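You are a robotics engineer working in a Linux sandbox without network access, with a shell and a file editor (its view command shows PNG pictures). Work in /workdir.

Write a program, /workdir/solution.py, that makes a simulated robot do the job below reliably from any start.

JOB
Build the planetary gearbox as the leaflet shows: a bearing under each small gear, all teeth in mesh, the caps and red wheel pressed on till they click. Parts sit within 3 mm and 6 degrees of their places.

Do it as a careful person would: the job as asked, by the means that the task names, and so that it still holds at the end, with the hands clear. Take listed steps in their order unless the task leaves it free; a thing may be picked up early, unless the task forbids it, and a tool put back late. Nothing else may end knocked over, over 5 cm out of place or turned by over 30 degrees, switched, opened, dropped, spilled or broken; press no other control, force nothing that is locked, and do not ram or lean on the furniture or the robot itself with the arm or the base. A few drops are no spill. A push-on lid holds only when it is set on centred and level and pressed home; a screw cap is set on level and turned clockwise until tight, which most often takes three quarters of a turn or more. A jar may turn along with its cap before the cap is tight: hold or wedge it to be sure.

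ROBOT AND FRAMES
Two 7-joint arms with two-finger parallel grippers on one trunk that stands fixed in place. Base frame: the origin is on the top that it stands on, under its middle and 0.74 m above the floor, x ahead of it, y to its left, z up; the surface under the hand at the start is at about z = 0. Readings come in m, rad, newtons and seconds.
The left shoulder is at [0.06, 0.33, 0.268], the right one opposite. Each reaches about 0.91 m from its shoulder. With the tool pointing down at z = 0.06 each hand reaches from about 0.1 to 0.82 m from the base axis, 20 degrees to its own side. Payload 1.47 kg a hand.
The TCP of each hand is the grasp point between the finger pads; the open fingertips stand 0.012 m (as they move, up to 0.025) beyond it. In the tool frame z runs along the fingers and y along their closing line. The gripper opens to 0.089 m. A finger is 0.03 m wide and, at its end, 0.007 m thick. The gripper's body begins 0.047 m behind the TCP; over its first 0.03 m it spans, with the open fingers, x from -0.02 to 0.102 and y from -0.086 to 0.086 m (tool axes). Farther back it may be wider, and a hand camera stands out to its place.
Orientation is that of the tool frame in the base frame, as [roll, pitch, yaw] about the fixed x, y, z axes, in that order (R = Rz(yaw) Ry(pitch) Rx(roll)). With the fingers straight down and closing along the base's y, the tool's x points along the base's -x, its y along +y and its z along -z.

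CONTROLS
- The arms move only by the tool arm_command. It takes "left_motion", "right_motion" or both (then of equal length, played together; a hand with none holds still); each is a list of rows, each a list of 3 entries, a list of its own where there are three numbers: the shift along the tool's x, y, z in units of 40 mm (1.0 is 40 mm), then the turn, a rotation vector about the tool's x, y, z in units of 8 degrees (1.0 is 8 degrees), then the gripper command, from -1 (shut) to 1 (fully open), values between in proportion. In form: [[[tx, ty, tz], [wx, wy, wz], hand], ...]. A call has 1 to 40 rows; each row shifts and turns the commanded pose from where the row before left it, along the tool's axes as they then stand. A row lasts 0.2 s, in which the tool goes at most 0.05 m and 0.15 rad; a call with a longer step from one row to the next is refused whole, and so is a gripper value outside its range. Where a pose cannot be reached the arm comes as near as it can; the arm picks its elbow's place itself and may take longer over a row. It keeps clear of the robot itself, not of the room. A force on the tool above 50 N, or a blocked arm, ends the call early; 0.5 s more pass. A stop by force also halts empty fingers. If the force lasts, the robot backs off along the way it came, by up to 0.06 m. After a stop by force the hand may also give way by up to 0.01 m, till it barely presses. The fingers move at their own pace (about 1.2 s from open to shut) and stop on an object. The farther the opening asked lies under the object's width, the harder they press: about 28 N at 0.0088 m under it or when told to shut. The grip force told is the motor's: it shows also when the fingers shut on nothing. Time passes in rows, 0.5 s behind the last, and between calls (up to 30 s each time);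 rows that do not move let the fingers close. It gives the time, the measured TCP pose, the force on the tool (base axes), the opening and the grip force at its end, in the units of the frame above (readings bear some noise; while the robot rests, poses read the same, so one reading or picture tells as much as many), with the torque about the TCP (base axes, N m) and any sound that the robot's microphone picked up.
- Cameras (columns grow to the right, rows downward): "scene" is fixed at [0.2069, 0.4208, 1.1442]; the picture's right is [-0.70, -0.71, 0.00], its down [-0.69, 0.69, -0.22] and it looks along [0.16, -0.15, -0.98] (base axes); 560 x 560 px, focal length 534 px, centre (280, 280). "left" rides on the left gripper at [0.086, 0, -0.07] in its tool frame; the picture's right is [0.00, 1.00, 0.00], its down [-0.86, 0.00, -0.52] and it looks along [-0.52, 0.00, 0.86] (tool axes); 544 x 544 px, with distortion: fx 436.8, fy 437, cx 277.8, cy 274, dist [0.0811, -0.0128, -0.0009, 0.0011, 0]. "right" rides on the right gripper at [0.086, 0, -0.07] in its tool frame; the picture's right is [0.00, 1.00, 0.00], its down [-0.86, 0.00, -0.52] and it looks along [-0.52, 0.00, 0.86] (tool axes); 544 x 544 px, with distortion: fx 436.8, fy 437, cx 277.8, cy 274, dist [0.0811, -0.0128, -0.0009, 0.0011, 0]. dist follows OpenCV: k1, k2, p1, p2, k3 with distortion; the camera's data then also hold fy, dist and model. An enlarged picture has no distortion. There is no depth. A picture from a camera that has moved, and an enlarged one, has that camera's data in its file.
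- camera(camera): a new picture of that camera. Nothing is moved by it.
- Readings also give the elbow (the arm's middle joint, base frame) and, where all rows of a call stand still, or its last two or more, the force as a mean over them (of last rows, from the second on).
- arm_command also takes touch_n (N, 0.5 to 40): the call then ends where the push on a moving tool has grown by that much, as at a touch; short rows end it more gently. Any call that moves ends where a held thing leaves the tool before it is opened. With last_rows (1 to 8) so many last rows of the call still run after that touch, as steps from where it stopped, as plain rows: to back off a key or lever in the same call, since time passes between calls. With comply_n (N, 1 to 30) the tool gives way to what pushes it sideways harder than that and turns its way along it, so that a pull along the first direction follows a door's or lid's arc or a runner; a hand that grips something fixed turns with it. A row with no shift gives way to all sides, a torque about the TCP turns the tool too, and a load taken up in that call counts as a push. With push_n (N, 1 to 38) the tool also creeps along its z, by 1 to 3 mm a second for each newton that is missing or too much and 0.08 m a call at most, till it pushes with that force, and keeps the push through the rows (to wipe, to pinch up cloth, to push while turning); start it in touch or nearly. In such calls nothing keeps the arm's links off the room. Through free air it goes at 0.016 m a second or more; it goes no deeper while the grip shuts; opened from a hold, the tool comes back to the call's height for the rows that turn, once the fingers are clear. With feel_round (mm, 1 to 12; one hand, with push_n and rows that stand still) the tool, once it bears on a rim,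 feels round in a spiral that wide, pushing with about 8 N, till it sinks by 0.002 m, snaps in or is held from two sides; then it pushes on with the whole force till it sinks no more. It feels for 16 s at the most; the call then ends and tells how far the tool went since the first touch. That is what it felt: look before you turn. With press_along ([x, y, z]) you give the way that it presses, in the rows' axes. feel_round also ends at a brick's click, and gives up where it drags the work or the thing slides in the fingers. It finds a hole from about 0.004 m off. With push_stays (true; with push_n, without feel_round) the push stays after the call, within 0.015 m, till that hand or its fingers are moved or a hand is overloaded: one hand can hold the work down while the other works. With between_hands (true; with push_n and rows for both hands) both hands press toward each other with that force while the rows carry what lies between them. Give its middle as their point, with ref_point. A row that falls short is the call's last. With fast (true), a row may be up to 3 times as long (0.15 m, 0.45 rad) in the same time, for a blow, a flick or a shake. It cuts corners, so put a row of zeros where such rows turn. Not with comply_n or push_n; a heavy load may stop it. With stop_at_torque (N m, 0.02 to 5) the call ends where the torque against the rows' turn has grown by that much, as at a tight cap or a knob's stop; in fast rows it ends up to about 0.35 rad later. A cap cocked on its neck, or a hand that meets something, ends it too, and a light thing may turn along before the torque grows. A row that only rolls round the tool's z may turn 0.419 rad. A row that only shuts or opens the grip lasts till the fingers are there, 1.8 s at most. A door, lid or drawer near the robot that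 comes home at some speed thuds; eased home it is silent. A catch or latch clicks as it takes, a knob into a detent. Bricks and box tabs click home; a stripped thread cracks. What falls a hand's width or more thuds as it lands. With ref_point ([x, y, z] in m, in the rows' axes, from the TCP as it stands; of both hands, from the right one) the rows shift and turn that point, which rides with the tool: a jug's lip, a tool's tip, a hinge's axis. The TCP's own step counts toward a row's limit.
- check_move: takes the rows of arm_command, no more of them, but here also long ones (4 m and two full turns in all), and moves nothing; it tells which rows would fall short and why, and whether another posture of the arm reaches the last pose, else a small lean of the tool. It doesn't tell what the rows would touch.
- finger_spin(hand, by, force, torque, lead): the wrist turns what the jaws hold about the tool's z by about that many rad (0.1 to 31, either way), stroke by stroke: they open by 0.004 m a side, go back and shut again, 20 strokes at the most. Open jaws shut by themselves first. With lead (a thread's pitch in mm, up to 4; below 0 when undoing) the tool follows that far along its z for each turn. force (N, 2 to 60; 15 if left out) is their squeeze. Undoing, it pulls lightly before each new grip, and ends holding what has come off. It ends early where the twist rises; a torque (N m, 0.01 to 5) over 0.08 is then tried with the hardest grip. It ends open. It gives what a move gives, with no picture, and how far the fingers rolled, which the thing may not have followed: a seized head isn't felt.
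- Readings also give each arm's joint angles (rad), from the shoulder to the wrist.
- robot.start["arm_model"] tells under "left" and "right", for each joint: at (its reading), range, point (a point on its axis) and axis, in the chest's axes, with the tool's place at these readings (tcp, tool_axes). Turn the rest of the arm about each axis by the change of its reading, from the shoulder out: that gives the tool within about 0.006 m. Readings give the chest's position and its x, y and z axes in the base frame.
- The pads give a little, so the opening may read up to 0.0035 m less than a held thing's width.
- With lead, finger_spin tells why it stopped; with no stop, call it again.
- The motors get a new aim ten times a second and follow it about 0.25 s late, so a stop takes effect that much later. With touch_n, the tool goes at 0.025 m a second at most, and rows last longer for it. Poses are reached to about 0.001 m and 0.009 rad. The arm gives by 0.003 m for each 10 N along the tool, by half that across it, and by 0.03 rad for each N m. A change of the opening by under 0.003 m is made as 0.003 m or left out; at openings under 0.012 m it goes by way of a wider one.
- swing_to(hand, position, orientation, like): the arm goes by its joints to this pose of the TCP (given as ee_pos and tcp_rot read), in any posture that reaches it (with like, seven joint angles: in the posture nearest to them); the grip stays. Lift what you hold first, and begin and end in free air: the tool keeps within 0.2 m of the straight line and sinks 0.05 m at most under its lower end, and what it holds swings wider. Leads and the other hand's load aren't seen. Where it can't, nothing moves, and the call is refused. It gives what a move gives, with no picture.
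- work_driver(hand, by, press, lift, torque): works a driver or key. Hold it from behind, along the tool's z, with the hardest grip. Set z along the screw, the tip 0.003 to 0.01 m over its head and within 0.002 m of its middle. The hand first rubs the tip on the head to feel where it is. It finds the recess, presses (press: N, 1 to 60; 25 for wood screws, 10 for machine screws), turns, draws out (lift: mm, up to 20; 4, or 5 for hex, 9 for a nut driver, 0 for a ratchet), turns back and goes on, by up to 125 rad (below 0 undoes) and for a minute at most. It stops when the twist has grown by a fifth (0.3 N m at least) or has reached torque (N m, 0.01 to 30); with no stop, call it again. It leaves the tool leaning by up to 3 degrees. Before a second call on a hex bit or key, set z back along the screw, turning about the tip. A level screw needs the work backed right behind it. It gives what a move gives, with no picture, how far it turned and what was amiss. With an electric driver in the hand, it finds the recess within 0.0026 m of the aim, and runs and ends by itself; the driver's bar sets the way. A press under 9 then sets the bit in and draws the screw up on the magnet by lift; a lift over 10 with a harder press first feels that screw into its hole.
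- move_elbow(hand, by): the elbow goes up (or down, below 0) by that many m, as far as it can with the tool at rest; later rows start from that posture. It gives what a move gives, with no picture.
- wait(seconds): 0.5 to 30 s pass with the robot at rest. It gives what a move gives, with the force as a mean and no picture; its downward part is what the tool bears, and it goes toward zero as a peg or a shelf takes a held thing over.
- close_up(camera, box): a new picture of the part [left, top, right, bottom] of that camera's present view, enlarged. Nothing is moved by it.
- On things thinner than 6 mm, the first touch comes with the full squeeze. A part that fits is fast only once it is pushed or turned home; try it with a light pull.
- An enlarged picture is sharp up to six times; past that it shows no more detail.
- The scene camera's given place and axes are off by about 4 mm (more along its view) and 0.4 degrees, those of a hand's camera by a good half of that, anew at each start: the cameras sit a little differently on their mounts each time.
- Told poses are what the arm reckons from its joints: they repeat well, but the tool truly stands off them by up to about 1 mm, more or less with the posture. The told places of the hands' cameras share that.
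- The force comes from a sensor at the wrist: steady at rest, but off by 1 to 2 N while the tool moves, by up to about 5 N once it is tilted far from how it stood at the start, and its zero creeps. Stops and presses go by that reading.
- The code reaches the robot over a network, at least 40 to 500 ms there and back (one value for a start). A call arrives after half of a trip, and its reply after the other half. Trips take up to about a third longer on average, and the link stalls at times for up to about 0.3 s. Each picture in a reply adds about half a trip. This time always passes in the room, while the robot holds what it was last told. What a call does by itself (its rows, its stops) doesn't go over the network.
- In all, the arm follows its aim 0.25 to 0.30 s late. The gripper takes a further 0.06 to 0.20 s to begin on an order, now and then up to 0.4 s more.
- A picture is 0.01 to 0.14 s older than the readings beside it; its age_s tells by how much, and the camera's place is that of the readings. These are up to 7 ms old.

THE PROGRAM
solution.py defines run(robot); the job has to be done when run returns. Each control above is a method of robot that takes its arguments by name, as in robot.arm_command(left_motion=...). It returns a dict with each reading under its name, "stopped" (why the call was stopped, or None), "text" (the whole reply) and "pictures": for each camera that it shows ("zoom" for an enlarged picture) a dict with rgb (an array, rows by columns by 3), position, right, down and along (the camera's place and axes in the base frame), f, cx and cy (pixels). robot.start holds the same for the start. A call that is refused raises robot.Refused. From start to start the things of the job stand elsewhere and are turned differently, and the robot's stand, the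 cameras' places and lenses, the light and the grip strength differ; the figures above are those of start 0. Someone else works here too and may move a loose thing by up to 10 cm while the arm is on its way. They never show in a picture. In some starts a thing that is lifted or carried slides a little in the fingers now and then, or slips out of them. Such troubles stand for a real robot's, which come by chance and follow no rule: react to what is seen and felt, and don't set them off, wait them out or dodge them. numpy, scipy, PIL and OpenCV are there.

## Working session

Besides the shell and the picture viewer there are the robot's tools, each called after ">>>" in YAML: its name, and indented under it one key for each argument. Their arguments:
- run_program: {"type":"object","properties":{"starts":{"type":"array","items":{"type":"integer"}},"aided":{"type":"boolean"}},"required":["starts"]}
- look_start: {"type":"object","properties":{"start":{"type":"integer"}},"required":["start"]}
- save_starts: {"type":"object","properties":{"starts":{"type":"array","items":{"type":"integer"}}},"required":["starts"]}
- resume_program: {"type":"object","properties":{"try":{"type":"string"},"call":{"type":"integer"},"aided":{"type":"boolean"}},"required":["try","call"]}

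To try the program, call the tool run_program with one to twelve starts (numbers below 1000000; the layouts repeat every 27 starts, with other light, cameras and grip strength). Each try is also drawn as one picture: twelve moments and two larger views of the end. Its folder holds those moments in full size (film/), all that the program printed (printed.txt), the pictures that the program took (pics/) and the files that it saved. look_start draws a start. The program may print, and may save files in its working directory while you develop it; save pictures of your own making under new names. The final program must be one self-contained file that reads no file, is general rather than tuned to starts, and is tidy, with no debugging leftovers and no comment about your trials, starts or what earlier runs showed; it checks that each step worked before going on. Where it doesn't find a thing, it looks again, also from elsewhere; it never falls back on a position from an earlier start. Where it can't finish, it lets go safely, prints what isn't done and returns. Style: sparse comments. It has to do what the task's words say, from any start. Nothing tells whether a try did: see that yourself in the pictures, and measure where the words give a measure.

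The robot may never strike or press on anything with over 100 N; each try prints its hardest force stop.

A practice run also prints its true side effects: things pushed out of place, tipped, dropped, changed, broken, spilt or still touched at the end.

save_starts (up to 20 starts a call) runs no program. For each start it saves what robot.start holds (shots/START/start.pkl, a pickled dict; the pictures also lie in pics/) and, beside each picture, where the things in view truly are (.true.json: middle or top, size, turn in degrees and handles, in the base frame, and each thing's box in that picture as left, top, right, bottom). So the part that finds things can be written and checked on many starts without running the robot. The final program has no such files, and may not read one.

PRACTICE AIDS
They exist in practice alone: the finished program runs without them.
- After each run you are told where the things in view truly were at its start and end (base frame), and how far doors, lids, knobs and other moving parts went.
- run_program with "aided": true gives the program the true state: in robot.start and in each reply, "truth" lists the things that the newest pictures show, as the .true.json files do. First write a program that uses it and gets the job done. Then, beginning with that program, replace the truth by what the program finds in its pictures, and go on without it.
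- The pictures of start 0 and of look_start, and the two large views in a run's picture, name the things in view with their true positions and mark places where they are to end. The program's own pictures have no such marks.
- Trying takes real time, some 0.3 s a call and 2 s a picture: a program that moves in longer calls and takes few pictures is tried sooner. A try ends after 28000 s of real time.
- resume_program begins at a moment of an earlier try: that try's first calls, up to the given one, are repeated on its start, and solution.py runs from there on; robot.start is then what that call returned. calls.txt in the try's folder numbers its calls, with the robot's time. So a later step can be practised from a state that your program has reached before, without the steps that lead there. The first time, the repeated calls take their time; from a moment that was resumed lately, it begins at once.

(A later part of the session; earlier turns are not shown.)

```bash
cd /workdir; cat dev/p6_control.py dev/p7_table.py
```

```text
# ---------------------------------------------------------------- working one arm

class Arm:
    """aim and opening are what the arm was last told; load is the held thing in the tool frame, hold how it was taken."""

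    def __init__(self, robot, hand):
        self.robot, self.hand, self.reply = robot, hand, robot.start
        self.chain = Chain(robot.start, hand)
        self.aim, self.opening, self.load, self.hold = self.tool, WIDE_OPEN, None, None
        self.clicks = 0
        self.mount, self.calibrated, self.seats = np.eye(4), False, []
        self.lens = self.take(robot.start['pictures'][hand])

    def read(self, name):
        return np.array(self.reply[f'{self.hand}_{name}'])

    @property
    def tool(self):
        return pose(self.read('ee_pos'), Rotation.from_euler('xyz', self.read('tcp_rot')).as_rotvec())

    @property
    def joints(self):
        return self.read('joint angles')

    @property
    def gap(self):
        return float(self.read('finger_gap'))

    @property
    def holding(self):
        return self.load is not None and self.gap > self.hold.width - .006

    def check_load(self):
        if self.load and not self.holding:
            raise Trouble(f'the {self.load.kind} has slipped out')

    @property
    def seat(self):
        """The camera's told place in the tool frame, averaged against the noise of the readings."""
        seats = np.array(self.seats)
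        return pose(seats[:, :3, 3].mean(0), Rotation.from_matrix(seats[:, :3, :3]).mean().as_rotvec())

    def tool_in(self, view):
        return view.told @ inverse(self.seat)

    def body(self, gap=None):
        """The balls of the gripper and of what it holds, in the tool frame."""
        balls = gripper_balls(self.gap if gap is None else gap)
        return balls if self.load is None else np.vstack([balls, carried(self.load.pose, shape_balls(self.load.shape))])

    def balls(self, q=None):
        """A few large balls round the whole arm, as it stands or for each of the postures."""
        if q is None:
            return self.balls(self.joints[None])[0]
        load = [(*self.load.middle, self.load.shape.radius + .005)] if self.load else []
        return np.concatenate([self.chain.balls(q), carried(self.chain.forward(q)[0], np.array(GRIPPER_HULL + load))], 1)

    def send(self, rows, **options):
        rows = [[list(map(float, shift / .04)), list(map(float, turn / (8 * DEG))), 2 * self.opening / WIDE_OPEN - 1]
                for shift, turn in rows]
        self.reply = self.robot.arm_command(**{f'{self.hand}_motion': rows}, **options)
        self.clicks += any(sound in str(self.reply.get('heard')) for sound in ('snap', 'click'))
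        return self.reply['stopped'] is None

    def follow(self, poses, **options):
        """One row to each pose; False if something stopped the arm."""
        for i in range(0, len(poses), 40):
            path = [self.aim, *poses[i:i + 40]]
            steps = [inverse(a) @ b for a, b in zip(path, path[1:])]
            done = self.send([(T[:3, 3], turn_of(T)) for T in steps], **options)
            done = done and norm(self.tool[:3, 3] - path[-1][:3, 3]) < .012
            self.aim = path[-1]
            if not done:
                self.aim = self.reached(path)
                return False
        return True

    def reached(self, path):
        """After a stop the arm's aim lies on its path, as far along as the tool got."""
        poses = np.array([T for a, b in zip(path, path[1:]) for T in line(a, b, .0004)])
        off = norm(poses[:, :3, 3] - self.tool[:3, 3]) + .05 * norm(turn_of(poses @ inverse(self.tool)))
        return poses[off.argmin()] if off.min() < .004 else self.tool

    def slide(self, goal, step=.02, **options):
        return self.follow(line(self.aim, goal, step), **options)

    def rise(self, by, step=.015):
        return self.slide(raised(self.aim, by), step)

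    def open(self, opening):
        self.opening = float(np.clip(opening, 0, WIDE_OPEN))
        self.send([(np.zeros(3), np.zeros(3))])

    def swing(self, q):
        goal = self.chain.forward(q[None])[0][0]
        self.reply = self.robot.swing_to(hand=self.hand, position=goal[:3, 3].tolist(), like=q.tolist(),
                                         orientation=Rotation.from_matrix(goal[:3, :3]).as_euler('xyz').tolist())
        done = norm(self.tool[:3, 3] - goal[:3, 3]) < .005
        self.aim = goal if done else self.tool
        return done

    def take(self, picture):
        view = View(picture, self.mount)
        self.seats.append(inverse(self.tool) @ view.told)
        return view

    def look(self):
        return self.take(self.robot.camera(camera=self.hand)['pictures'][self.hand])

    def sight(self, tool):
        """The camera as it would stand with the tool at that pose."""
        view = copy.copy(self.lens)
        view.frame = tool @ self.seat @ self.mount
        return view

    def zoom(self, point, half):
        """An enlarged picture of what lies within half of the point."""
        view = self.sight(self.aim)
        side = int(np.clip(2.2 * half * view.scale(point), 92, view.size[0] - 1))
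        corner = np.clip(view.project(point) - side / 2, 0, view.size - side).astype(int)
        reply = self.robot.close_up(camera=self.hand, box=[*corner.tolist(), *(corner + side).tolist()])
        return self.take(reply['pictures']['zoom'])

    def screens(self, view):
        """What of the hand and its load can hide things in the view."""
        tool = self.tool_in(view)
        held = [(tool @ self.load.pose, self.load.shape.drums)] if self.load else []
        return [(tool, finger_boxes(self.gap - .001))] + held


def line(start, goal, step):
    """Poses on the straight way to the goal, at most step apart."""
    shift, turn = goal[:3, 3] - start[:3, 3], turn_of(goal @ inverse(start))
    count = int(np.ceil(max(norm(shift) / step, norm(turn) / min(.12, 30 * step), 1)))
    return [shifted(turned(start, turn * s), shift * s) for s in np.arange(1, count + 1) / count]


# ---------------------------------------------------------------- knowing the table and moving over it

CELLS = np.arange(-.64, .22, .02), span(.74, .02)
SAFE_HEIGHT = .062
STATION_STEP = 20 * DEG


class Table:
    """What is known to lie on the table, and the arms' ways between it."""

    def __init__(self, robot):
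        self.robot = robot
        self.arms = [Arm(robot, hand) for hand in HANDS]
        self.loose, self.built, self.base = [], [], None
        self.wood, self.barred = {}, []
        self.dropped, self.lost_at = None, None
        self.random = np.random.default_rng(0)
        views = [View(robot.start['pictures'][name]) for name in ('scene', *HANDS)]
        support = self.lay_out(views)
        for attempt in range(4):
            if support[1:].sum() > 4:
                break
            foot = (self.room.gap_to_leaflet(self.cells) < .06) & (self.room.local(self.cells)[:, 0] < 0)
            arm, tool, _ = sorted(self.outlooks, key=lambda o: -(o[2][0] & foot).sum())[3 * attempt]
            with contextlib.suppress(Trouble):
                self.travel(arm, tool)
            views.append(arm.look())
            support = self.lay_out(views)

    def lay_out(self, views):
        """The leaflet leans before the wall, so it tells where the table and the wall are."""
        leaflet, support = find_leaflet(views)
        self.room = Room(leaflet, {arm.hand: arm.chain for arm in self.arms})
        self.cells = apply(leaflet, grid(*CELLS, [0]))
        self.bare = np.zeros(len(self.cells), bool)
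        self.unseen = np.tile(self.room.on_table(self.cells), (2, 1))
        self.stations = {arm.hand: self.plan_stations(arm) for arm in self.arms}
        self.shoulders = {arm.hand: self.plan_shoulders(arm) for arm in self.arms}
        self.outlooks = self.plan_outlooks()
        return support

    def holder(self):
        return next((arm for arm in self.arms if arm.load), None)

    def clicks(self):
        return sum(arm.clicks for arm in self.arms)

    def other(self, arm):
        return self.arms[arm is self.arms[0]]

    def things(self, but=None):
        return [t for t in [self.base, *self.built, *self.loose] if t is not None and t is not but]

    def move_base(self, T):
        for thing in self.built:
            thing.pose = T @ inverse(self.base.pose) @ thing.pose
        self.base.pose = T

    # ------------------------------------------------------------ ways

    def gaps(self, arm, q, body, things, other=None):
        """For each posture the gaps to the room and to the things, and the height of the hand's lowest point."""
        gripper, links = carried(arm.chain.forward(q)[0], body), arm.chain.balls(q)
        room = self.room.gap(arm.hand, links, gripper)
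        # The other arm counts as it stands or, if it is still to make way, by its shoulder turned aside.
        choices = self.shoulders[self.other(arm).hand] if other is None else [other.balls()]
        balls = np.concatenate([links, gripper], 1)
        room = np.minimum(room, np.max([gap_to_balls(balls, choice) for choice in choices], 0) + .005)
        for count, (hand, posture) in enumerate(self.barred, 1):
            inside = 1 - distance(q, posture) / (.15 * count ** .5)
            room = np.where((hand == arm.hand) & (inside > 0), np.minimum(room, -.006 - .014 * inside), room)
        return room, gap_to_things(gripper, things), (gripper[..., 2] - gripper[..., 3]).min(1)

    def plan_stations(self, arm):
        """Postures in the open, to pass through and to wait in."""
        places = ((.21, .22), (.27, .14), (.27, .3), (.38, .16), (.38, .32), (.52, .16), (.52, .3), (.64, .2))
        q, fine = arm.chain.solve([arm.chain.around(*place, azimuth, turn) for place in places
                                   for azimuth in span(2.8, STATION_STEP) for turn in span(2.4, 1.2)])
        gripper = carried(arm.chain.forward(q)[0], arm.body())
        return q[fine & (self.room.gap(arm.hand, arm.chain.balls(q), gripper) > .02)]

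    def outward(self, arm):
        """How many steps each station is turned away from the robot's middle."""
        return np.rint(self.stations[arm.hand][:, 0] * arm.chain.signs[0] * np.sign(arm.chain.shoulder[1]) / STATION_STEP)

    def plan_shoulders(self, arm):
        """Where the shoulder's bulge is with the arm ahead, and turned as far outward as the room lets it."""
        steps = self.outward(arm)
        last = next(i for i in itertools.count() if i + 1 not in steps)
        return arm.chain.balls(self.stations[arm.hand][[abs(steps - i).argmin() for i in (0, last)]])[:, :1]

    def route(self, arm, goal, other=None):
        """The postures to swing through on the way to the goal posture."""
        ends, things, body = np.array([arm.joints, goal]), self.things(), arm.body()

        def gap(q):
            room, near, low = self.gaps(arm, q, body, things, other)
            return np.min([room, near + .005, low - SAFE_HEIGHT + .02], 0)

        # A way may be as tight as its ends are, but only close to them.
        tight = gap(ends).clip(-.02) - .003
        roomy = lambda q: gap(q) > (tight + .03 * distance(q[:, None], ends)).min(1).clip(None, .02)
        free = lambda a, b: roomy(between([a, b], .06)[1:]).all()
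        if free(*ends):
            return ends
        steps = [(*shift, height) for shift in grid(span(.07, .07), span(.07, .07)) for height in (.02, .12)]
        q, fine = arm.chain.solve([shifted(T, step) for T in arm.chain.forward(ends)[0] for step in steps])
        nearby = (ends + self.random.normal(size=(100, 2, 7)) * (.25, .2, 0, .2, .4, .3, .6)).reshape(-1, 7)
        nodes = np.vstack([q[fine], nearby[arm.chain.comfortable(nearby)], self.stations[arm.hand]])
        way = find_way(np.vstack([ends, nodes[roomy(nodes)]]), free)
        if way is None:
            raise Trouble(f'the {arm.hand} arm finds no free way')
        return way

    def go(self, arm, way):
        """Swings in short legs, which keep to the way. A refused leg is halved till the refused posture is known."""
        legs = [q for a, b in zip(way, way[1:]) for q in np.linspace(a, b, int(abs(b - a)[0] / 1.1) + 2)[1:]]
        while legs:
            try:
                arrived = arm.swing(legs[0])
                arm.check_load()
                if not arrived:
                    self.barred.append((arm.hand, arm.joints + .1 * (legs[0] - arm.joints) / distance(legs[0], arm.joints)))
                    raise Trouble(f'the {arm.hand} arm was stopped on its way')
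                legs.pop(0)
            except self.robot.Refused:
                log('REFUSED', arm.hand, arm.joints, legs[0], self.other(arm).joints)
                if distance(arm.joints, legs[0]) < .1:
                    self.barred.append((arm.hand, legs[0]))
                    raise Trouble(f'the {arm.hand} arm would meet the robot')
                legs.insert(0, (arm.joints + legs[0]) / 2)

    def park(self, arm, swept):
        """Takes the arm as well clear of the swept balls as it can get, unless it is so already."""
        def crowding(q):
            gaps = np.array([gap_to_balls(balls[:, None], swept) for balls in arm.balls(q)])
            return np.log(np.exp(-gaps / .025).sum(1))

        now = crowding(arm.joints[None])[0]
        if now < -2.5:
            return
        q = self.stations[arm.hand][self.outward(arm) > -5]
        crowded = crowding(q)
        q, crowded = q[crowded < now - .3], crowded[crowded < now - .3]
        q = q[np.argsort(crowded.clip(-6) + .3 * distance(q, arm.joints))]
        for _ in range(4):
            if len(q):
                with contextlib.suppress(Trouble):
                    return self.go(arm, self.route(arm, q[0], self.other(arm)))
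                q = q[abs(q[:, 0] - q[0, 0]) > .5]

    def travel(self, arm, tool):
        """Takes the hand to a pose in free air, with the other arm out of its way."""
        (goal,), (fine,) = arm.chain.solve([tool])
        if not fine:
            raise Trouble(f'the {arm.hand} arm cannot reach there')
        other = self.other(arm)
        for attempt in range(3):
            try:
                way = self.route(arm, goal) if attempt < 2 else [goal, goal]
                self.park(other, arm.balls(between(way, .2)).reshape(-1, 4))
                if self.gaps(arm, goal[None], arm.body(), [], other)[0] < -.02:
                    raise Trouble(f'the {other.hand} arm is in the way')
                return self.go(arm, self.route(arm, goal, other))
            except Trouble as trouble:
                log('travel:', trouble)
                arm.check_load()
                if attempt == 2 or self.gaps(arm, goal[None], arm.body(), [])[0] < -.012:
                    self.barred.append((arm.hand, goal))
                    raise
                self.park(arm, np.array([[*other.chain.shoulder, .55]]))

    # ------------------------------------------------------------ looking about

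    def clear_part(self, arm, view):
        """The pixels that show the table top or what stands on it."""
        coarse = view.size // 6
        points = view.drop((grid(np.arange(coarse[0]), np.arange(coarse[1])) + .5) * view.size / coarse)
        balls = np.vstack([carried(arm.tool, arm.body()[::2]), self.other(arm).balls()]) + (0, 0, 0, .004)
        balls = balls[norm(balls[:, :3] - view.eye) > .06]
        clear = self.room.on_table(points) & (norm(points - view.eye) < .7)
        clear[clear] = self.room.in_sight(view.eye, points[clear], balls)
        return cv2.resize(clear.reshape(coarse).T.astype(np.uint8), view.size, interpolation=cv2.INTER_NEAREST) > 0

    def covered(self, visible):
        """The cells on which a small thing, and a large one, would show whole."""
        visible = visible.reshape(len(CELLS[0]), -1).astype(np.uint8)
        discs = (cv2.getStructuringElement(cv2.MORPH_ELLIPSE, (size, size)) for size in (3, 9))
        return np.array([cv2.erode(visible, disc).ravel() > 0 for disc in discs])

    def observe(self, arm):
        """Takes a wide picture and brings what is known of the table up to date."""
        view = arm.look()
        clear, colours = self.clear_part(arm, view), log_colours(view.rgb, 1)
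        wood = wood_colour(colours[clear])
        if wood is not None:
            self.wood[arm.hand] = wood
        masks = colour_masks(colours - self.wood.get(arm.hand, (.25, -.35, 5.2)))
        pixels = view.project(self.cells)
        visible = view.inside(pixels) & view.lookup(clear, pixels)
        self.unseen &= ~self.covered(visible)
        self.bare[visible] = view.lookup(cv2.blur(masks['wood'].astype(np.float32), (9, 9)), pixels[visible]) > .9
        for thing in list(self.loose):
            outline = silhouette(view, thing.kind, thing.pose) > 0
            if outline.any() and view.inside(view.project(thing.middle)) and (masks['wood'] & clear)[outline].mean() > .75:
                self.loose.remove(thing)
        for thing in self.built:
            drawn = cv2.dilate(silhouette(view, thing.kind, thing.pose), np.ones((9, 9), np.uint8))
            masks[KINDS[thing.kind].colour] &= drawn == 0
        for thing in spot_things(view, masks, clear, self.poses_of):
            self.note(thing)
        return view

    def on_base(self, point, margin=0.):
        return bool(self.base and abs(apply(inverse(self.base.pose), point)[:2]).max() < .075 + margin)

    def poses_of(self, kind, place):
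        """The likely and the unlikely poses of a thing seen there; one that was measured likely lies as it did."""
        likely, unlikely = resting_poses(kind, kind == self.dropped, self.on_base(place, .03))
        known = [t.pose for t in self.loose if t.kind == kind and t.measured and apart(t.middle, place) < t.size + .02]
        return (known[:1], likely + unlikely) if known else (likely, unlikely)

    def note(self, thing):
        if thing.kind == 'base':
            self.base = self.base or thing
        elif thing.kind == self.dropped or not self.on_base(thing.middle):
            twin = min((t for t in self.loose if t.kind == thing.kind), key=lambda t: apart(t.middle, thing.middle), default=None)
            if twin is None or apart(twin.middle, thing.middle) > twin.shape.radius + (.03 if thing.kind == self.dropped else .01):
                self.loose.append(thing)
            elif thing.doubt < 1.5 * twin.doubt:
                twin.measured &= np.allclose(twin.pose[2], thing.pose[2])
                twin.pose, twin.doubt, twin.others = thing.pose, thing.doubt, thing.others

    def plan_outlooks(self):
        """Poses to look over the table from, with the cells that each would cover."""
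        found = []
        for arm in self.arms:
            tools = [arm.chain.around(*place, azimuth, turn, pitch * DEG)
                     for azimuth in span(150, 15) * DEG for place in ((.24, .26), (.38, .3), (.52, .3), (.63, .24))
                     for turn, pitch in ((0, 20), (1.5, 0), (-1.5, 0), (2.6, 0), (-2.6, 0))]
            q, fine = arm.chain.solve(tools)
            fine &= self.gaps(arm, q, arm.body(), [])[0] > .05
            for tool in itertools.compress(tools, fine):
                view = arm.sight(tool)
                pixels = view.project(self.cells)
                visible = view.inside(pixels) & (pixels[:, 1] < .68 * view.size[1]) & self.room.on_table(self.cells)
                visible[visible] = self.room.in_sight(view.eye, self.cells[visible], POLE[:0])
                found.append((arm, tool, self.covered(visible)))
        return found

    def missing(self, wanted):
        known = [t.kind for t in self.things() if t not in self.built]
        return [kind for kind, count in wanted.items() if known.count(kind) < count]

    def search(self, wanted, near=None):
        """Looks over the table till as many loose things of each kind are known as wanted."""
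        outlooks = list(self.outlooks)
        centre = apply(self.room.leaflet, (-.2, 0, 0)) if near is None else near
        worth = 1 / (1 + (apart(self.cells, centre) / (.5 if near is None else .12)) ** 4) + .002
        for fresh in range(2):
            if fresh or near is not None:
                self.unseen[:] = self.room.on_table(self.cells)
            while self.missing(wanted):
                sizes = sorted({int(kind in LARGE) for kind in self.missing(wanted)})
                gains = np.array([(cover & self.unseen)[sizes].sum(0) @ worth for _, _, cover in outlooks])
                if not gains.any():
                    break
                effort = [1 + .3 * apart(tool[:3, 3], arm.aim[:3, 3]) for arm, tool, _ in outlooks]
                arm, tool, _ = outlooks.pop(np.argmax(gains / effort))
                try:
                    self.travel(arm, tool)
                except Trouble:
                    continue
                self.observe(arm)
        return not self.missing(wanted)


def distance(a, b):
    """How far apart two postures are; the wrist's joints move less of the arm."""
    return norm((a - b) * [1, 1, 1, .7, .4, .4, .3])


def between(postures, step):
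    return np.vstack([np.linspace(a, b, int(distance(a, b) / step) + 2) for a, b in zip(postures, postures[1:])])


def find_way(nodes, free):
    """From the first node to the second by free legs, which are tested only as they come into question."""
    lengths = distance(nodes[:, None], nodes)
    near = lengths <= np.percentile(lengths, 3, axis=1).clip(.65)
    before, queue = {}, [(0, 0, 0, 0)]
    while 1 not in before:
        if not queue:
            return None
        _, gone, i, parent = heapq.heappop(queue)
        if i not in before and (i == 0 or free(nodes[parent], nodes[i])):
            before[i] = parent
            for j in np.flatnonzero(near[i] | near[:, i]):
                heapq.heappush(queue, (gone + lengths[i, j] + 2 * lengths[j, 1], gone + lengths[i, j], j, i))
    way = [1]
    while way[-1] != 0:
        earlier = [before[way[-1]]]
        while earlier[-1] != 0:
            earlier.append(before[earlier[-1]])
        way.append(next((i for i in earlier[:0:-1] if free(nodes[i], nodes[way[-1]])), earlier[0]))
    return nodes[way[::-1]]
```

```bash
cd /workdir; cat dev/p8_skills.py
```

```text
# ---------------------------------------------------------------- measuring

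FAIR_FIT, GOOD_FIT, SURE_FIT = .48, .6, .75
FIXED = 1e-6


def screens_for(table, arm, view, thing):
    near = [t for t in table.things(thing) if apart(t.middle, thing.middle) < t.shape.radius + thing.shape.radius + .06]
    return arm.screens(view) + [(np.eye(4), table.room.drums)] + [(t.pose, t.shape.drums) for t in near]


def own_turns(kind, half=np.pi, step=.7 * MM):
    """Turns about a thing's axis that are worth trying."""
    return yaws(min(half, KINDS[kind].pitch / 2), step / SHAPES[kind].radius)


def fit_standing(view, thing, screens, reach=5 * MM):
    spread = (reach, reach, .5 * MM, .004, .004, .3 if KINDS[thing.kind].pitch else FIXED)
    return Fit(view, thing.shape, thing.pose, spread, screens).solve((reach, reach, 0), own_turns(thing.kind))


def fit_askew(view, thing, screens, lean):
    """Fits a thing that may lean by so much more or less, and lie a little higher or lower."""
    spin = .3 if KINDS[thing.kind].pitch else FIXED
    leans = [(*turn, 0) for turn in grid(span(lean, .05), span(lean, .05))] if thing.kind in LARGE else [(0, 0, 0)]
    reach, axes = .012 if thing.kind in LARGE else .003, thing.pose[:3, :3]
    rough, _ = Fit(view, thing.shape, thing.pose, (.005, .005, .005, lean, lean, spin), screens, axes).solve(
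        (reach, reach, .003), own_turns(thing.kind, .1 if thing.kind == 'cover' else np.pi, 1.5 * MM), 1.5 * MM)
    fit = Fit(view, thing.shape, rough, (.003, .003, .004, lean, lean, spin), screens, rough[:3, :3])
    return fit.solve((.002, .002, .003), leans, MM)


def settle(view, thing):
    """Turns a reversible thing's better end up, and puts one that is nearly on the table onto it."""
    if thing.kind in REVERSIBLE and thing.pose[2, 2] < 0:
        thing.pose = turned(thing.pose, np.pi * thing.pose[:3, 0], thing.middle)
    if abs(thing.bottom) < .003 and thing.kind != 'cover':
        thing.pose = shifted(thing.pose, view.drop(view.project(thing.middle), thing.middle[2] - thing.bottom) - thing.middle)


def measure(table, arm, thing):
    """Finds a loose thing's pose in an enlarged picture; False if it is not there."""
    unsure = thing.kind == table.dropped and not thing.measured
    view = arm.zoom(thing.middle, thing.size + (.012 if unsure or thing.kind in LARGE else .005))
    screens, fits = screens_for(table, arm, view, thing), []
    for T in (thing.pose, *thing.others):
        guess = Thing(thing.kind, T)
        if lean_of(T) < DEG and thing.kind != 'cover':
            T, quality = fit_standing(view, guess, screens)
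            fits.append((quality + .04, T))
        if not fits or fits[-1][0] < SURE_FIT or lean_of(T) > DEG or thing.kind == 'cover':
            fits.append(fit_askew(view, guess, screens, .25 if unsure else .1)[::-1])
        if not unsure and fits[-1][0] > SURE_FIT:
            break
    quality, T = max(fits, key=lambda fit: fit[0])
    log('measured', thing.kind, Thing(thing.kind, T).middle / MM, 'yaw', yaw_of(T) / DEG, 'lean', lean_of(T) / DEG, 'n', len(fits), 'q', quality)
    if quality > GOOD_FIT:
        thing.pose, thing.others, thing.measured = T, (), True
        if lean_of(T) > DEG:
            settle(view, thing)
    return quality > GOOD_FIT


def measure_load(arm, view, reach):
    """Fits the held thing anew, as it may have slid or swivelled between the pads."""
    tool, load = arm.tool_in(view), arm.load
    spin = .05 if KINDS[load.kind].pitch else FIXED
    held = Thing(load.kind, tool @ load.pose)
    axes = held.pose[:3, :3] @ flat(0, 0, 0, yaw_of(inverse(load.pose)))[:3, :3]
    axes = np.c_[np.cross(tool[:3, 1], axes[:, 2]), tool[:3, 1], axes[:, 2]]
    fit = Fit(view, held.shape, held.pose, (reach, .7 * MM, reach, .01, min(20 * reach, .2), spin), arm.screens(view)[:1],
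              axes, apply(tool, arm.hold.at))
    turns = [turn + (0, swivel, 0) for turn in own_turns(load.kind, .6 * reach / load.shape.radius)
             for swivel in span(30 * reach, .1)]
    T, quality = fit.solve((reach, .6 * MM, reach), turns, max(.6 * MM, .1 * reach))
    if quality < (FAIR_FIT if norm((T - held.pose)[:3, 3]) < .002 else GOOD_FIT):
        log('in hand LOST', quality)
        return False
    load.pose = inverse(tool) @ T
    # Distance is what a picture tells worst, so the height at which it was taken counts more, unless it has slid.
    slid = load.middle - Thing(load.kind, inverse(arm.hold.tool)).middle
    ray, up = unit(load.middle - apply(inverse(tool), view.eye)), load.pose[:3, 2]
    log('in hand', slid / MM, turn_of(load.pose @ arm.hold.tool) / DEG, 'ray', slid @ ray / MM, 'q', quality)
    if abs(slid @ up) < 1.1 * MM and load.kind not in LARGE:
        load.pose = shifted(load.pose, -.6 * (slid @ up) * (ray @ up) / max((ray @ up) ** 2, .5) * ray)
    return True


def zoom_on_load(arm, margin):
    held = Thing(arm.load.kind, arm.aim @ arm.load.pose)
    return arm.zoom(held.middle, held.size + margin)


def find_load(arm, view):
    return measure_load(arm, view, .005) or measure_load(arm, zoom_on_load(arm, .012), .012)


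def fit_base(table, arm, view, reach=.005, turn=.03, step=MM):
    base = table.base
    spread = (reach, reach, .3 * MM if arm.calibrated else .003, .001, .001, turn)
    fit = Fit(view, base.shape, level(base.pose), spread, screens_for(table, arm, view, base))
    return fit.solve((reach, reach, 0), yaws(turn, 10 * step), step, 4)


def locate_base(table, arm):
    """Brings the base's pose up to date from where the hand is; gives the picture."""
    view, last = arm.look(), table.base.pose
    T, quality = fit_base(table, arm, view)
    log('base', (inverse(last) @ T)[:3, 3] / MM, turn_of(inverse(last) @ T) / MM, 'z', T[2, 3] / MM, 'q', quality)
    if quality < (FAIR_FIT if norm((T - last)[:3, 3]) < .003 else GOOD_FIT):
        arm.rise(.14)
        view = arm.look()
        T, quality = seek_base(table, arm, view)
        if quality < GOOD_FIT:
            raise Trouble('the base is not to be seen')
    table.move_base(T)
    if norm((T - last)[:3, 3]) > .01:
        table.loose = [t for t in table.loose if not table.on_base(t.middle)]
        raise Trouble('the base has been moved')
    return view


def seek_base(table, arm, view):
    """Fits the base all round where it stood."""
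    last, fits = table.base.pose, []
    for place in grid(span(.1, .05), span(.1, .05), [0]):
        table.move_base(shifted(last, place))
        fits.append(fit_base(table, arm, view, .028, .6, 4 * MM))
    table.move_base(last)
    log('sought', max(fits, key=lambda fit: fit[1])[0][:3, 3] / MM, np.sort([f[1] for f in fits])[-8:])
    return max(fits, key=lambda fit: fit[1])


def read_gears(table, arm, view):
    """Brings the turns of the sun and the planets up to date, as far as their teeth show."""
    for gear in (t for t in table.built if t.kind in GEARS):
        screens = screens_for(table, arm, view, gear)
        teeth = Shape(gear_teeth(), gear.shape.drums, gear.shape.sides[:0])
        if len(visible_edges(view, teeth, gear.pose, screens)) > 40:
            fit = Fit(view, teeth, gear.pose, (.5 * MM, .5 * MM, .4 * MM, .003, .003, .3), screens)
            T, quality = fit.solve(turns=own_turns(gear.kind))
            if quality > GOOD_FIT:
                gear.pose = gear.pose @ flat(0, 0, 0, yaw_of(inverse(gear.pose) @ T))


def orient_base(table, arm):
    """Finds the bare base's turn, of which only the pins tell the quarter."""
    base, spread = table.base, (.01, .01, .01, .01, .01, .1)
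    table.travel(arm, table.random.permutation(lookouts(table, arm, base, 3))[0])
    view = table.observe(arm)
    rough, _ = Fit(view, base.shape, base.pose, spread, arm.screens(view)).solve((.014, .014, .01), yaws(.15, .025), 2 * MM, 6)
    pins = Shape(base.shape.edges[norm(base.shape.edges[:, :2]) < .05], base.shape.drums, base.shape.sides[:4])
    quarters = [rough @ flat(0, 0, 0, i * np.pi / 2) for i in range(4)]
    quality = [Fit(view, pins, T, [MM] * 3 + [.003] * 3, arm.screens(view)).refine(np.zeros(6), .3 * MM)[0] for T in quarters]
    log('orient', rough[:3, 3] / MM, np.array(quality))
    second, best = np.sort(quality)[-2:]
    if best > .5 and best > second + .1:
        base.pose, base.measured = level(quarters[np.argmax(quality)]), True


def lookouts(table, arm, thing, least):
    """Poses over a thing with the camera on all the sides that the arm allows, at least so many."""
    inward = unit((arm.chain.shoulder - thing.middle) * (1, 1, 0))
    for offset in (0, .04, -.04, .08, -.08, .13, -.13):
        tips = thing.middle * (1, 1, 0) + offset * inward + (.13 + abs(offset)) * UP
        tools = np.array([tool_at(tips, yaw, gap=WIDE_OPEN) for yaw in np.arange(24) * 15 * DEG])
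        q, fine = arm.chain.solve(tools)
        fine &= table.gaps(arm, q, arm.body(), [])[0] > .025
        fine &= [arm.lens.inside(arm.sight(tool).project(thing.middle), 90) for tool in tools]
        if fine.sum() >= least:
            return tools[fine][np.argsort(q[fine, 6] * -np.sign(arm.joints[6] + 1e-9))]
    raise Trouble(f'the {arm.hand} hand cannot look down on the {thing.kind}')


def calibrate(table, arm, thing):
    """Looks at one thing from several sides; what does not agree is the error of the camera's mount."""
    large, tools, seen = thing.kind in LARGE, lookouts(table, arm, thing, 10), []
    for i in np.linspace(0, len(tools) - 1, 5).astype(int):
        if len(seen) < 4 or len(tools) < 20:
            with contextlib.suppress(Trouble):
                table.travel(arm, tools[i])
                view = arm.look() if large else arm.zoom(thing.middle, thing.size + .015)
                spread = (.01, .01, .01, .01, .01, .05 if KINDS[thing.kind].pitch else FIXED)
                fit = Fit(view, thing.shape, thing.pose, spread, screens_for(table, arm, view, thing))
                T, quality = fit.solve((.012, .012, .012), own_turns(thing.kind, .03 if thing.measured else .1, 1.5 * MM), 1.5 * MM, 6)
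                log('  calib', T[:3, 3] / MM, quality)
                if quality > GOOD_FIT + .1:
                    seen.append((view.told, inverse(view.frame) @ T))
                    thing.pose, thing.measured = level(T, thing.pose[2, 3]), True

    def misfit(x):
        mount, true = pose(x[:3], x[3:6]), thing.pose @ pose(x[6:9], x[9:])
        errors = [inverse(true) @ told @ mount @ T for told, T in seen]
        return np.r_[np.ravel([(E[:3, 3] / (.2 * MM), turn_of(E) * large / .002) for E in errors]),
                     x[:3] / (.0025, .0025, .005), x[3:6] / .004, (true[2, 3] - thing.pose[2, 3]) / (.3 * MM), x[9:] / (.004, .004, 1)]

    if len(seen) >= 3:
        x = least_squares(misfit, np.zeros(12), x_scale=MM).x
        log('calibrated', arm.hand, thing.kind, len(seen), x / MM, 'rms', np.sqrt((misfit(x) ** 2).mean()))
        if (misfit(x) ** 2).mean() < 1.5:
            arm.mount, arm.calibrated = pose(x[:3], x[3:6]), True
            thing.pose = thing.pose @ flat(*x[6:8], 0, x[11])


# ---------------------------------------------------------------- ways to hold a thing

HOVER = .12
PICK_SLACK, PLACE_SLACK = .013, .005
SCORES = (1.25, .95, -1)
PITCHES = np.array([0, 15, -15, 30, -30, 38, -38, 45, -45, 55]) * DEG


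@dataclass
class Hold:
    """The tool in the thing's frame, the gripped point in the tool's, the width there, and the turn after which it repeats."""
    tool: np.ndarray
    at: np.ndarray
    width: float
    step: float

    def tools(self, T):
        axis = T[:3, 2] if lean_of(T) < TIPPED else UP
        return np.array([turned(T @ self.tool, a * axis, T[:3, 3]) for a in np.arange(0, 2 * np.pi - 1e-6, self.step)])


def pinch(at, yaw, pitch, width, step=15 * DEG):
    """The fingertips come down to the point; leaning about its closing line, the tool grips with their low corner."""
    inset = min(1.6 * MM / max(abs(np.tan(pitch)), 1e-9), .015)
    tool = tool_at(at + inset * abs(np.sin(pitch)) * UP, yaw, pitch, width) @ pose((np.sign(pitch) * (.015 - inset), 0, 0))
    return Hold(tool, apply(inverse(tool), at + .004 * UP), width, step)


def holds(kind, pitch):
    spec = KINDS[kind]
    if kind == 'ring':
        wall = (.066 - spec.width / 2) * heading(5 * DEG) + spec.tips * UP
        return [pinch(wall, side * 90 * DEG + 5 * DEG, pitch, spec.width, spec.pitch) for side in (-1, 1)]
    if kind in GEARS:
        # On the flats of its hub a gear does not turn as the fingers shut.
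        return [pinch(spec.tips * UP, turn * DEG, pitch, spec.width, spec.pitch) for turn in ((7.5, 22.5) if pitch else (7.5,))]
    return [pinch(spec.tips * UP, 0, pitch, spec.width, spec.pitch if kind == 'cover' else 15 * DEG)]


def righting_holds(thing):
    """Holds with which a turn about the closing line stands a fallen thing up, or lays one on its side that is upside down."""
    lean, top = lean_of(thing.pose), np.arctan2(*thing.pose[1::-1, 2])
    turn = min(lean, 100 * DEG) if lean < 135 * DEG else lean - 90 * DEG
    width = .038 if thing.kind in GEARS else KINDS[thing.kind].width
    waist = apply(thing.pose, (.007 if thing.kind in GEARS else .6 * thing.shape.height) * UP)
    corner = np.r_[waist[:2], max(waist[2] - .007, thing.bottom + .0015)]
    for share in (.65, .55, -.45, .45, -.35):
        for toward in [top] if lean < 170 * DEG else np.arange(12) * 30 * DEG:
            hold = pinch(corner, toward + np.pi * (share > 0), share * turn, width, 2 * np.pi)
            after = turned(thing.pose, turn * heading(toward - np.pi / 2) * (1 if lean < 170 * DEG else -1))
            yield replace(hold, tool=inverse(thing.pose) @ hold.tool), after


def hover_over(tool):
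    """The tool raised till what it holds is clear of all that stands on the table; one that leans far also draws back."""
    back = -tool[:3, 2] * (1, 1, 0)
    return shifted(tool, max(HOVER - tool[2, 3], .06) * UP + .07 * back * (norm(back) > .4))


def way_up(tool):
    return [tool, raised(tool, .035), hover_over(tool)]


def best_tool(table, arm, hold, T, but, slack, near=None, least=-1):
    """The roomiest way for the arm to apply the hold to a thing at T: a score and the tool's pose, or None."""
    tools = hold.tools(T)
    if near is not None:
        tools = tools[norm(turn_of(tools @ inverse(near))) < np.clip(.6 * hold.step, .4, 1)]
    if not len(tools) or apart(T[:3, 3], arm.chain.shoulder) > 1:
        return None
    q, fine = arm.chain.solve([T for tool in tools for T in way_up(tool)])
    q = q.reshape(-1, 3, 7)
    fine = fine.reshape(-1, 3).all(1) & (np.ptp(q, axis=1).max(1) < 1)
    if not fine.any():
        return None
    q, tools, body = q[fine], tools[fine], gripper_balls(min(hold.width + slack, WIDE_OPEN))
    room, things, _ = (g.reshape(-1, 3).min(1) for g in table.gaps(arm, q.reshape(-1, 7), body, table.things(but)))
    floor = table.gaps(arm, q[:, 0], body[body[:, 2] < -.02], [])[2]
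    score = np.minimum(room / .035, 1) + np.minimum(things / .005, 1) - .03 * abs(q[:, 2, 6])
    if near is not None:
        score -= .3 * norm(turn_of(tools @ inverse(near)))
    # The balls are a little larger than the arm. What was planned gets some grace, so that a finer measurement does not upset it.
    grace = near is not None
    score[(room < -.005 - .003 * grace) | (things < .3 * MM - .5 * MM * grace) | (floor < .008 - .002 * grace)] = -1
    return (score.max(), tools[score.argmax()]) if score.max() > least else None


def free_spots(table, thing, count=25):
    """Bare places with room for the thing and the fingers, nearest the way to the base first."""
    need = thing.shape.radius + .035
    size = 2 * int(np.ceil(need / .02)) + 1
    bare = cv2.erode(table.bare.reshape(len(CELLS[0]), -1).astype(np.uint8), cv2.getStructuringElement(cv2.MORPH_ELLIPSE, (size, size)))
    spots = table.cells[bare.ravel() > 0]
    for other in table.things(thing):
        spots = spots[apart(spots, other.middle) > need + other.shape.radius + (.03 if other is table.base else 0)]
    spots = spots[np.argsort(apart(spots, table.base.middle) + .5 * apart(spots, thing.middle))]
    chosen = []
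    for spot in spots:
        if len(chosen) < count and all(apart(spot, other) > .045 for other in chosen):
            chosen.append(spot)
    return chosen


def resting_places(table, arm, thing, hold, attitude):
    """Poses with that attitude in which the arm can well set the thing down."""
    for spot in free_spots(table, thing):
        placed = Thing(thing.kind, attitude)
        T = shifted(attitude, spot - np.r_[placed.middle[:2], placed.bottom])
        if best_tool(table, arm, replace(hold, step=min(hold.step, 90 * DEG)), T, thing, PICK_SLACK, least=1.7):
            yield T


def plan(table, things, seat):
    """Which thing an arm takes and how; and where to set it down first, if no hold serves for both ends."""
    kind, standing = things[0].kind, [t for t in things if not t.tipped]
    for least, pitches in itertools.product(SCORES, (PITCHES[:1], PITCHES[:3], PITCHES)) if standing else ():
        finishers = [(arm, hold, found[0] - abs(pitch)) for pitch in pitches for arm in table.arms for hold in holds(kind, pitch)
                     if (found := best_tool(table, arm, hold, seat, things[0], PLACE_SLACK, least=least))]
        direct = [(score + found[0], thing, arm, hold, found[1]) for thing in standing for arm, hold, score in finishers
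                  if (found := best_tool(table, arm, hold, thing.pose, thing, PICK_SLACK, least=least))]
        if direct:
            return *max(direct, key=lambda d: d[0] - .2 * apart(d[2].aim[:3, 3], d[1].middle))[1:], None
        for thing, pitch, arm in itertools.product(standing if finishers else (), PITCHES, table.arms):
            for hold in holds(kind, pitch):
                hold.step = hold.step if kind in LARGE else 5 * DEG
                found = best_tool(table, arm, hold, thing.pose, thing, PICK_SLACK, least=least)
                for T in resting_places(table, arm, thing, hold, level(thing.pose)) if found else ():
                    if any(best_tool(table, a, h, T, thing, PICK_SLACK, least=1.7) for a, h, _ in finishers):
                        return thing, arm, hold, found[1], T
    for least, thing in itertools.product(SCORES, (t for t in things if t.tipped and kind not in LARGE)):
        for (hold, after), arm in itertools.product(righting_holds(thing), table.arms):
            found = best_tool(table, arm, hold, thing.pose, thing, PICK_SLACK, least=least)
            for T in resting_places(table, arm, thing, hold, after) if found else ():
                return thing, arm, hold, found[1], T
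    raise Trouble(f'there is no way to bring the {kind} to its place')


# ---------------------------------------------------------------- taking and setting

def pick(table, arm, thing, hold, tool):
    arm.open(hold.width + PICK_SLACK)
    table.travel(arm, hover_over(tool))
    expected = replace(thing)
    table.observe(arm)
    if thing not in table.loose or apart(thing.middle, expected.middle) > .025:
        raise Trouble(f'the {thing.kind} is no longer there')
    if not measure(table, arm, thing):
        table.loose.remove(thing)
        raise Trouble(f'what looked like a {thing.kind} is none')
    if (thing.tipped or expected.tipped) and norm(turn_of(thing.pose @ inverse(expected.pose))) > 8 * DEG:
        raise Trouble(f'the {thing.kind} lies otherwise than it seemed')
    if not arm.calibrated and lean_of(thing.pose) < DEG:
        here = arm.aim
        with contextlib.suppress(Trouble):
            calibrate(table, arm, thing)
        table.travel(arm, here)
    found = best_tool(table, arm, hold, thing.pose, thing, PICK_SLACK, arm.aim)
    if not found:
        raise Trouble(f'there is no room to take the {thing.kind}')
    tool = found[1]
    above = raised(tool, 2 * (thing.middle[2] - thing.bottom) + .006)
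    arm.follow(line(arm.aim, above, .01)[:-1])
    arm.follow(line(arm.aim, above, .004) + line(above, tool, .003), touch_n=6)
    if (arm.tool - tool)[2, 3] > .003:
        thing.measured = False
        raise Trouble(f'the fingers met something above the {thing.kind}')
    arm.open(0)
    log('closed', arm.gap / MM, (arm.tool - tool)[:3, 3] / MM, arm.read('wrist_force'))
    if not -.005 < arm.gap - hold.width < .003:
        arm.open(hold.width + PICK_SLACK)
        raise Trouble(f'the {thing.kind} is not between the fingers')
    table.loose.remove(thing)
    tool = shifted(tool, (arm.tool - tool)[:3, 3])
    arm.hold = replace(hold, tool=inverse(thing.pose) @ tool, step=min(hold.step, 90 * DEG) if hold.step < 6 else 15 * DEG)
    arm.load = Thing(thing.kind, inverse(arm.hold.tool))
    lift(arm)
    arm.check_load()


def lift(arm):
    low, clear, high = way_up(arm.aim)
    free = raised(low, .014)
    arm.follow(line(low, free, .004) + line(free, clear, .012) + line(clear, high, .015))


def let_go(arm, slack):
    arm.open(arm.hold.width + slack)
    arm.load = None
    lift(arm)


def carry(table, arm, T, slack):
    found = best_tool(table, arm, arm.hold, T, None, slack)
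    if not found:
        raise Trouble(f'there is no room for the {arm.load.kind}')
    table.travel(arm, hover_over(found[1]))
    arm.check_load()


def tool_for(arm, T):
    """The tool's pose that brings the load to T, or to the nearest pose that is as good."""
    off = yaw_of(inverse(T) @ arm.aim @ arm.load.pose)
    pitch = KINDS[arm.load.kind].pitch if arm.load.kind != 'wheel' else 0
    return T @ flat(0, 0, 0, off - wrap(off, pitch) if pitch else off) @ inverse(arm.load.pose)


def lower(arm, tool, start, force):
    """Goes down till the load touches, slowly from the start height on; gives the height that is left."""
    slow = raised(tool, min(start, (arm.aim - tool)[2, 3]))
    arm.follow(line(arm.aim, slow, .003) + line(slow, raised(tool, -.004), .0012), touch_n=force)
    return (arm.tool - tool)[2, 3]


def set_down(table, arm, T):
    """Sets the load on a bare place, upright if it is held nearly so."""
    carry(table, arm, T, PICK_SLACK)
    find_load(arm, table.observe(arm))
    thing = Thing(arm.load.kind, arm.aim @ arm.load.pose, .001, measured=True)
    if any(apart(t.middle, thing.middle) < t.shape.radius + thing.shape.radius + .015 for t in table.things()):
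        raise Trouble('something lies on the bare place')
    if not thing.tipped:
        thing.pose = turned(thing.pose, np.cross(thing.pose[:3, 2], UP))
    thing.pose = raised(thing.pose, -thing.bottom)
    tool = thing.pose @ inverse(arm.load.pose)
    fingers = carried(tool, gripper_balls(arm.gap))
    tool = raised(tool, max(-(fingers[:, 2] - fingers[:, 3]).min(), 0))
    arm.slide(raised(tool, .03), .012)
    height = lower(arm, tool, .005, 5)
    log('set down', height / MM, 'drop', (tool @ arm.load.pose - thing.pose)[2, 3] / MM)
    arm.check_load()
    if height > .006:
        raise Trouble('something lies on the bare place')
    arm.rise(MM)
    let_go(arm, PICK_SLACK)
    thing.measured = thing.kind != table.dropped
    table.loose.append(thing)


def put_aside(table, arm):
    held = Thing(arm.load.kind, arm.aim @ arm.load.pose)
    for T in itertools.islice(resting_places(table, arm, held, arm.hold, held.pose if held.tipped else level(held.pose)), 1):
        return set_down(table, arm, T)
    raise Trouble(f'there is no place to set the {held.kind} down')
```

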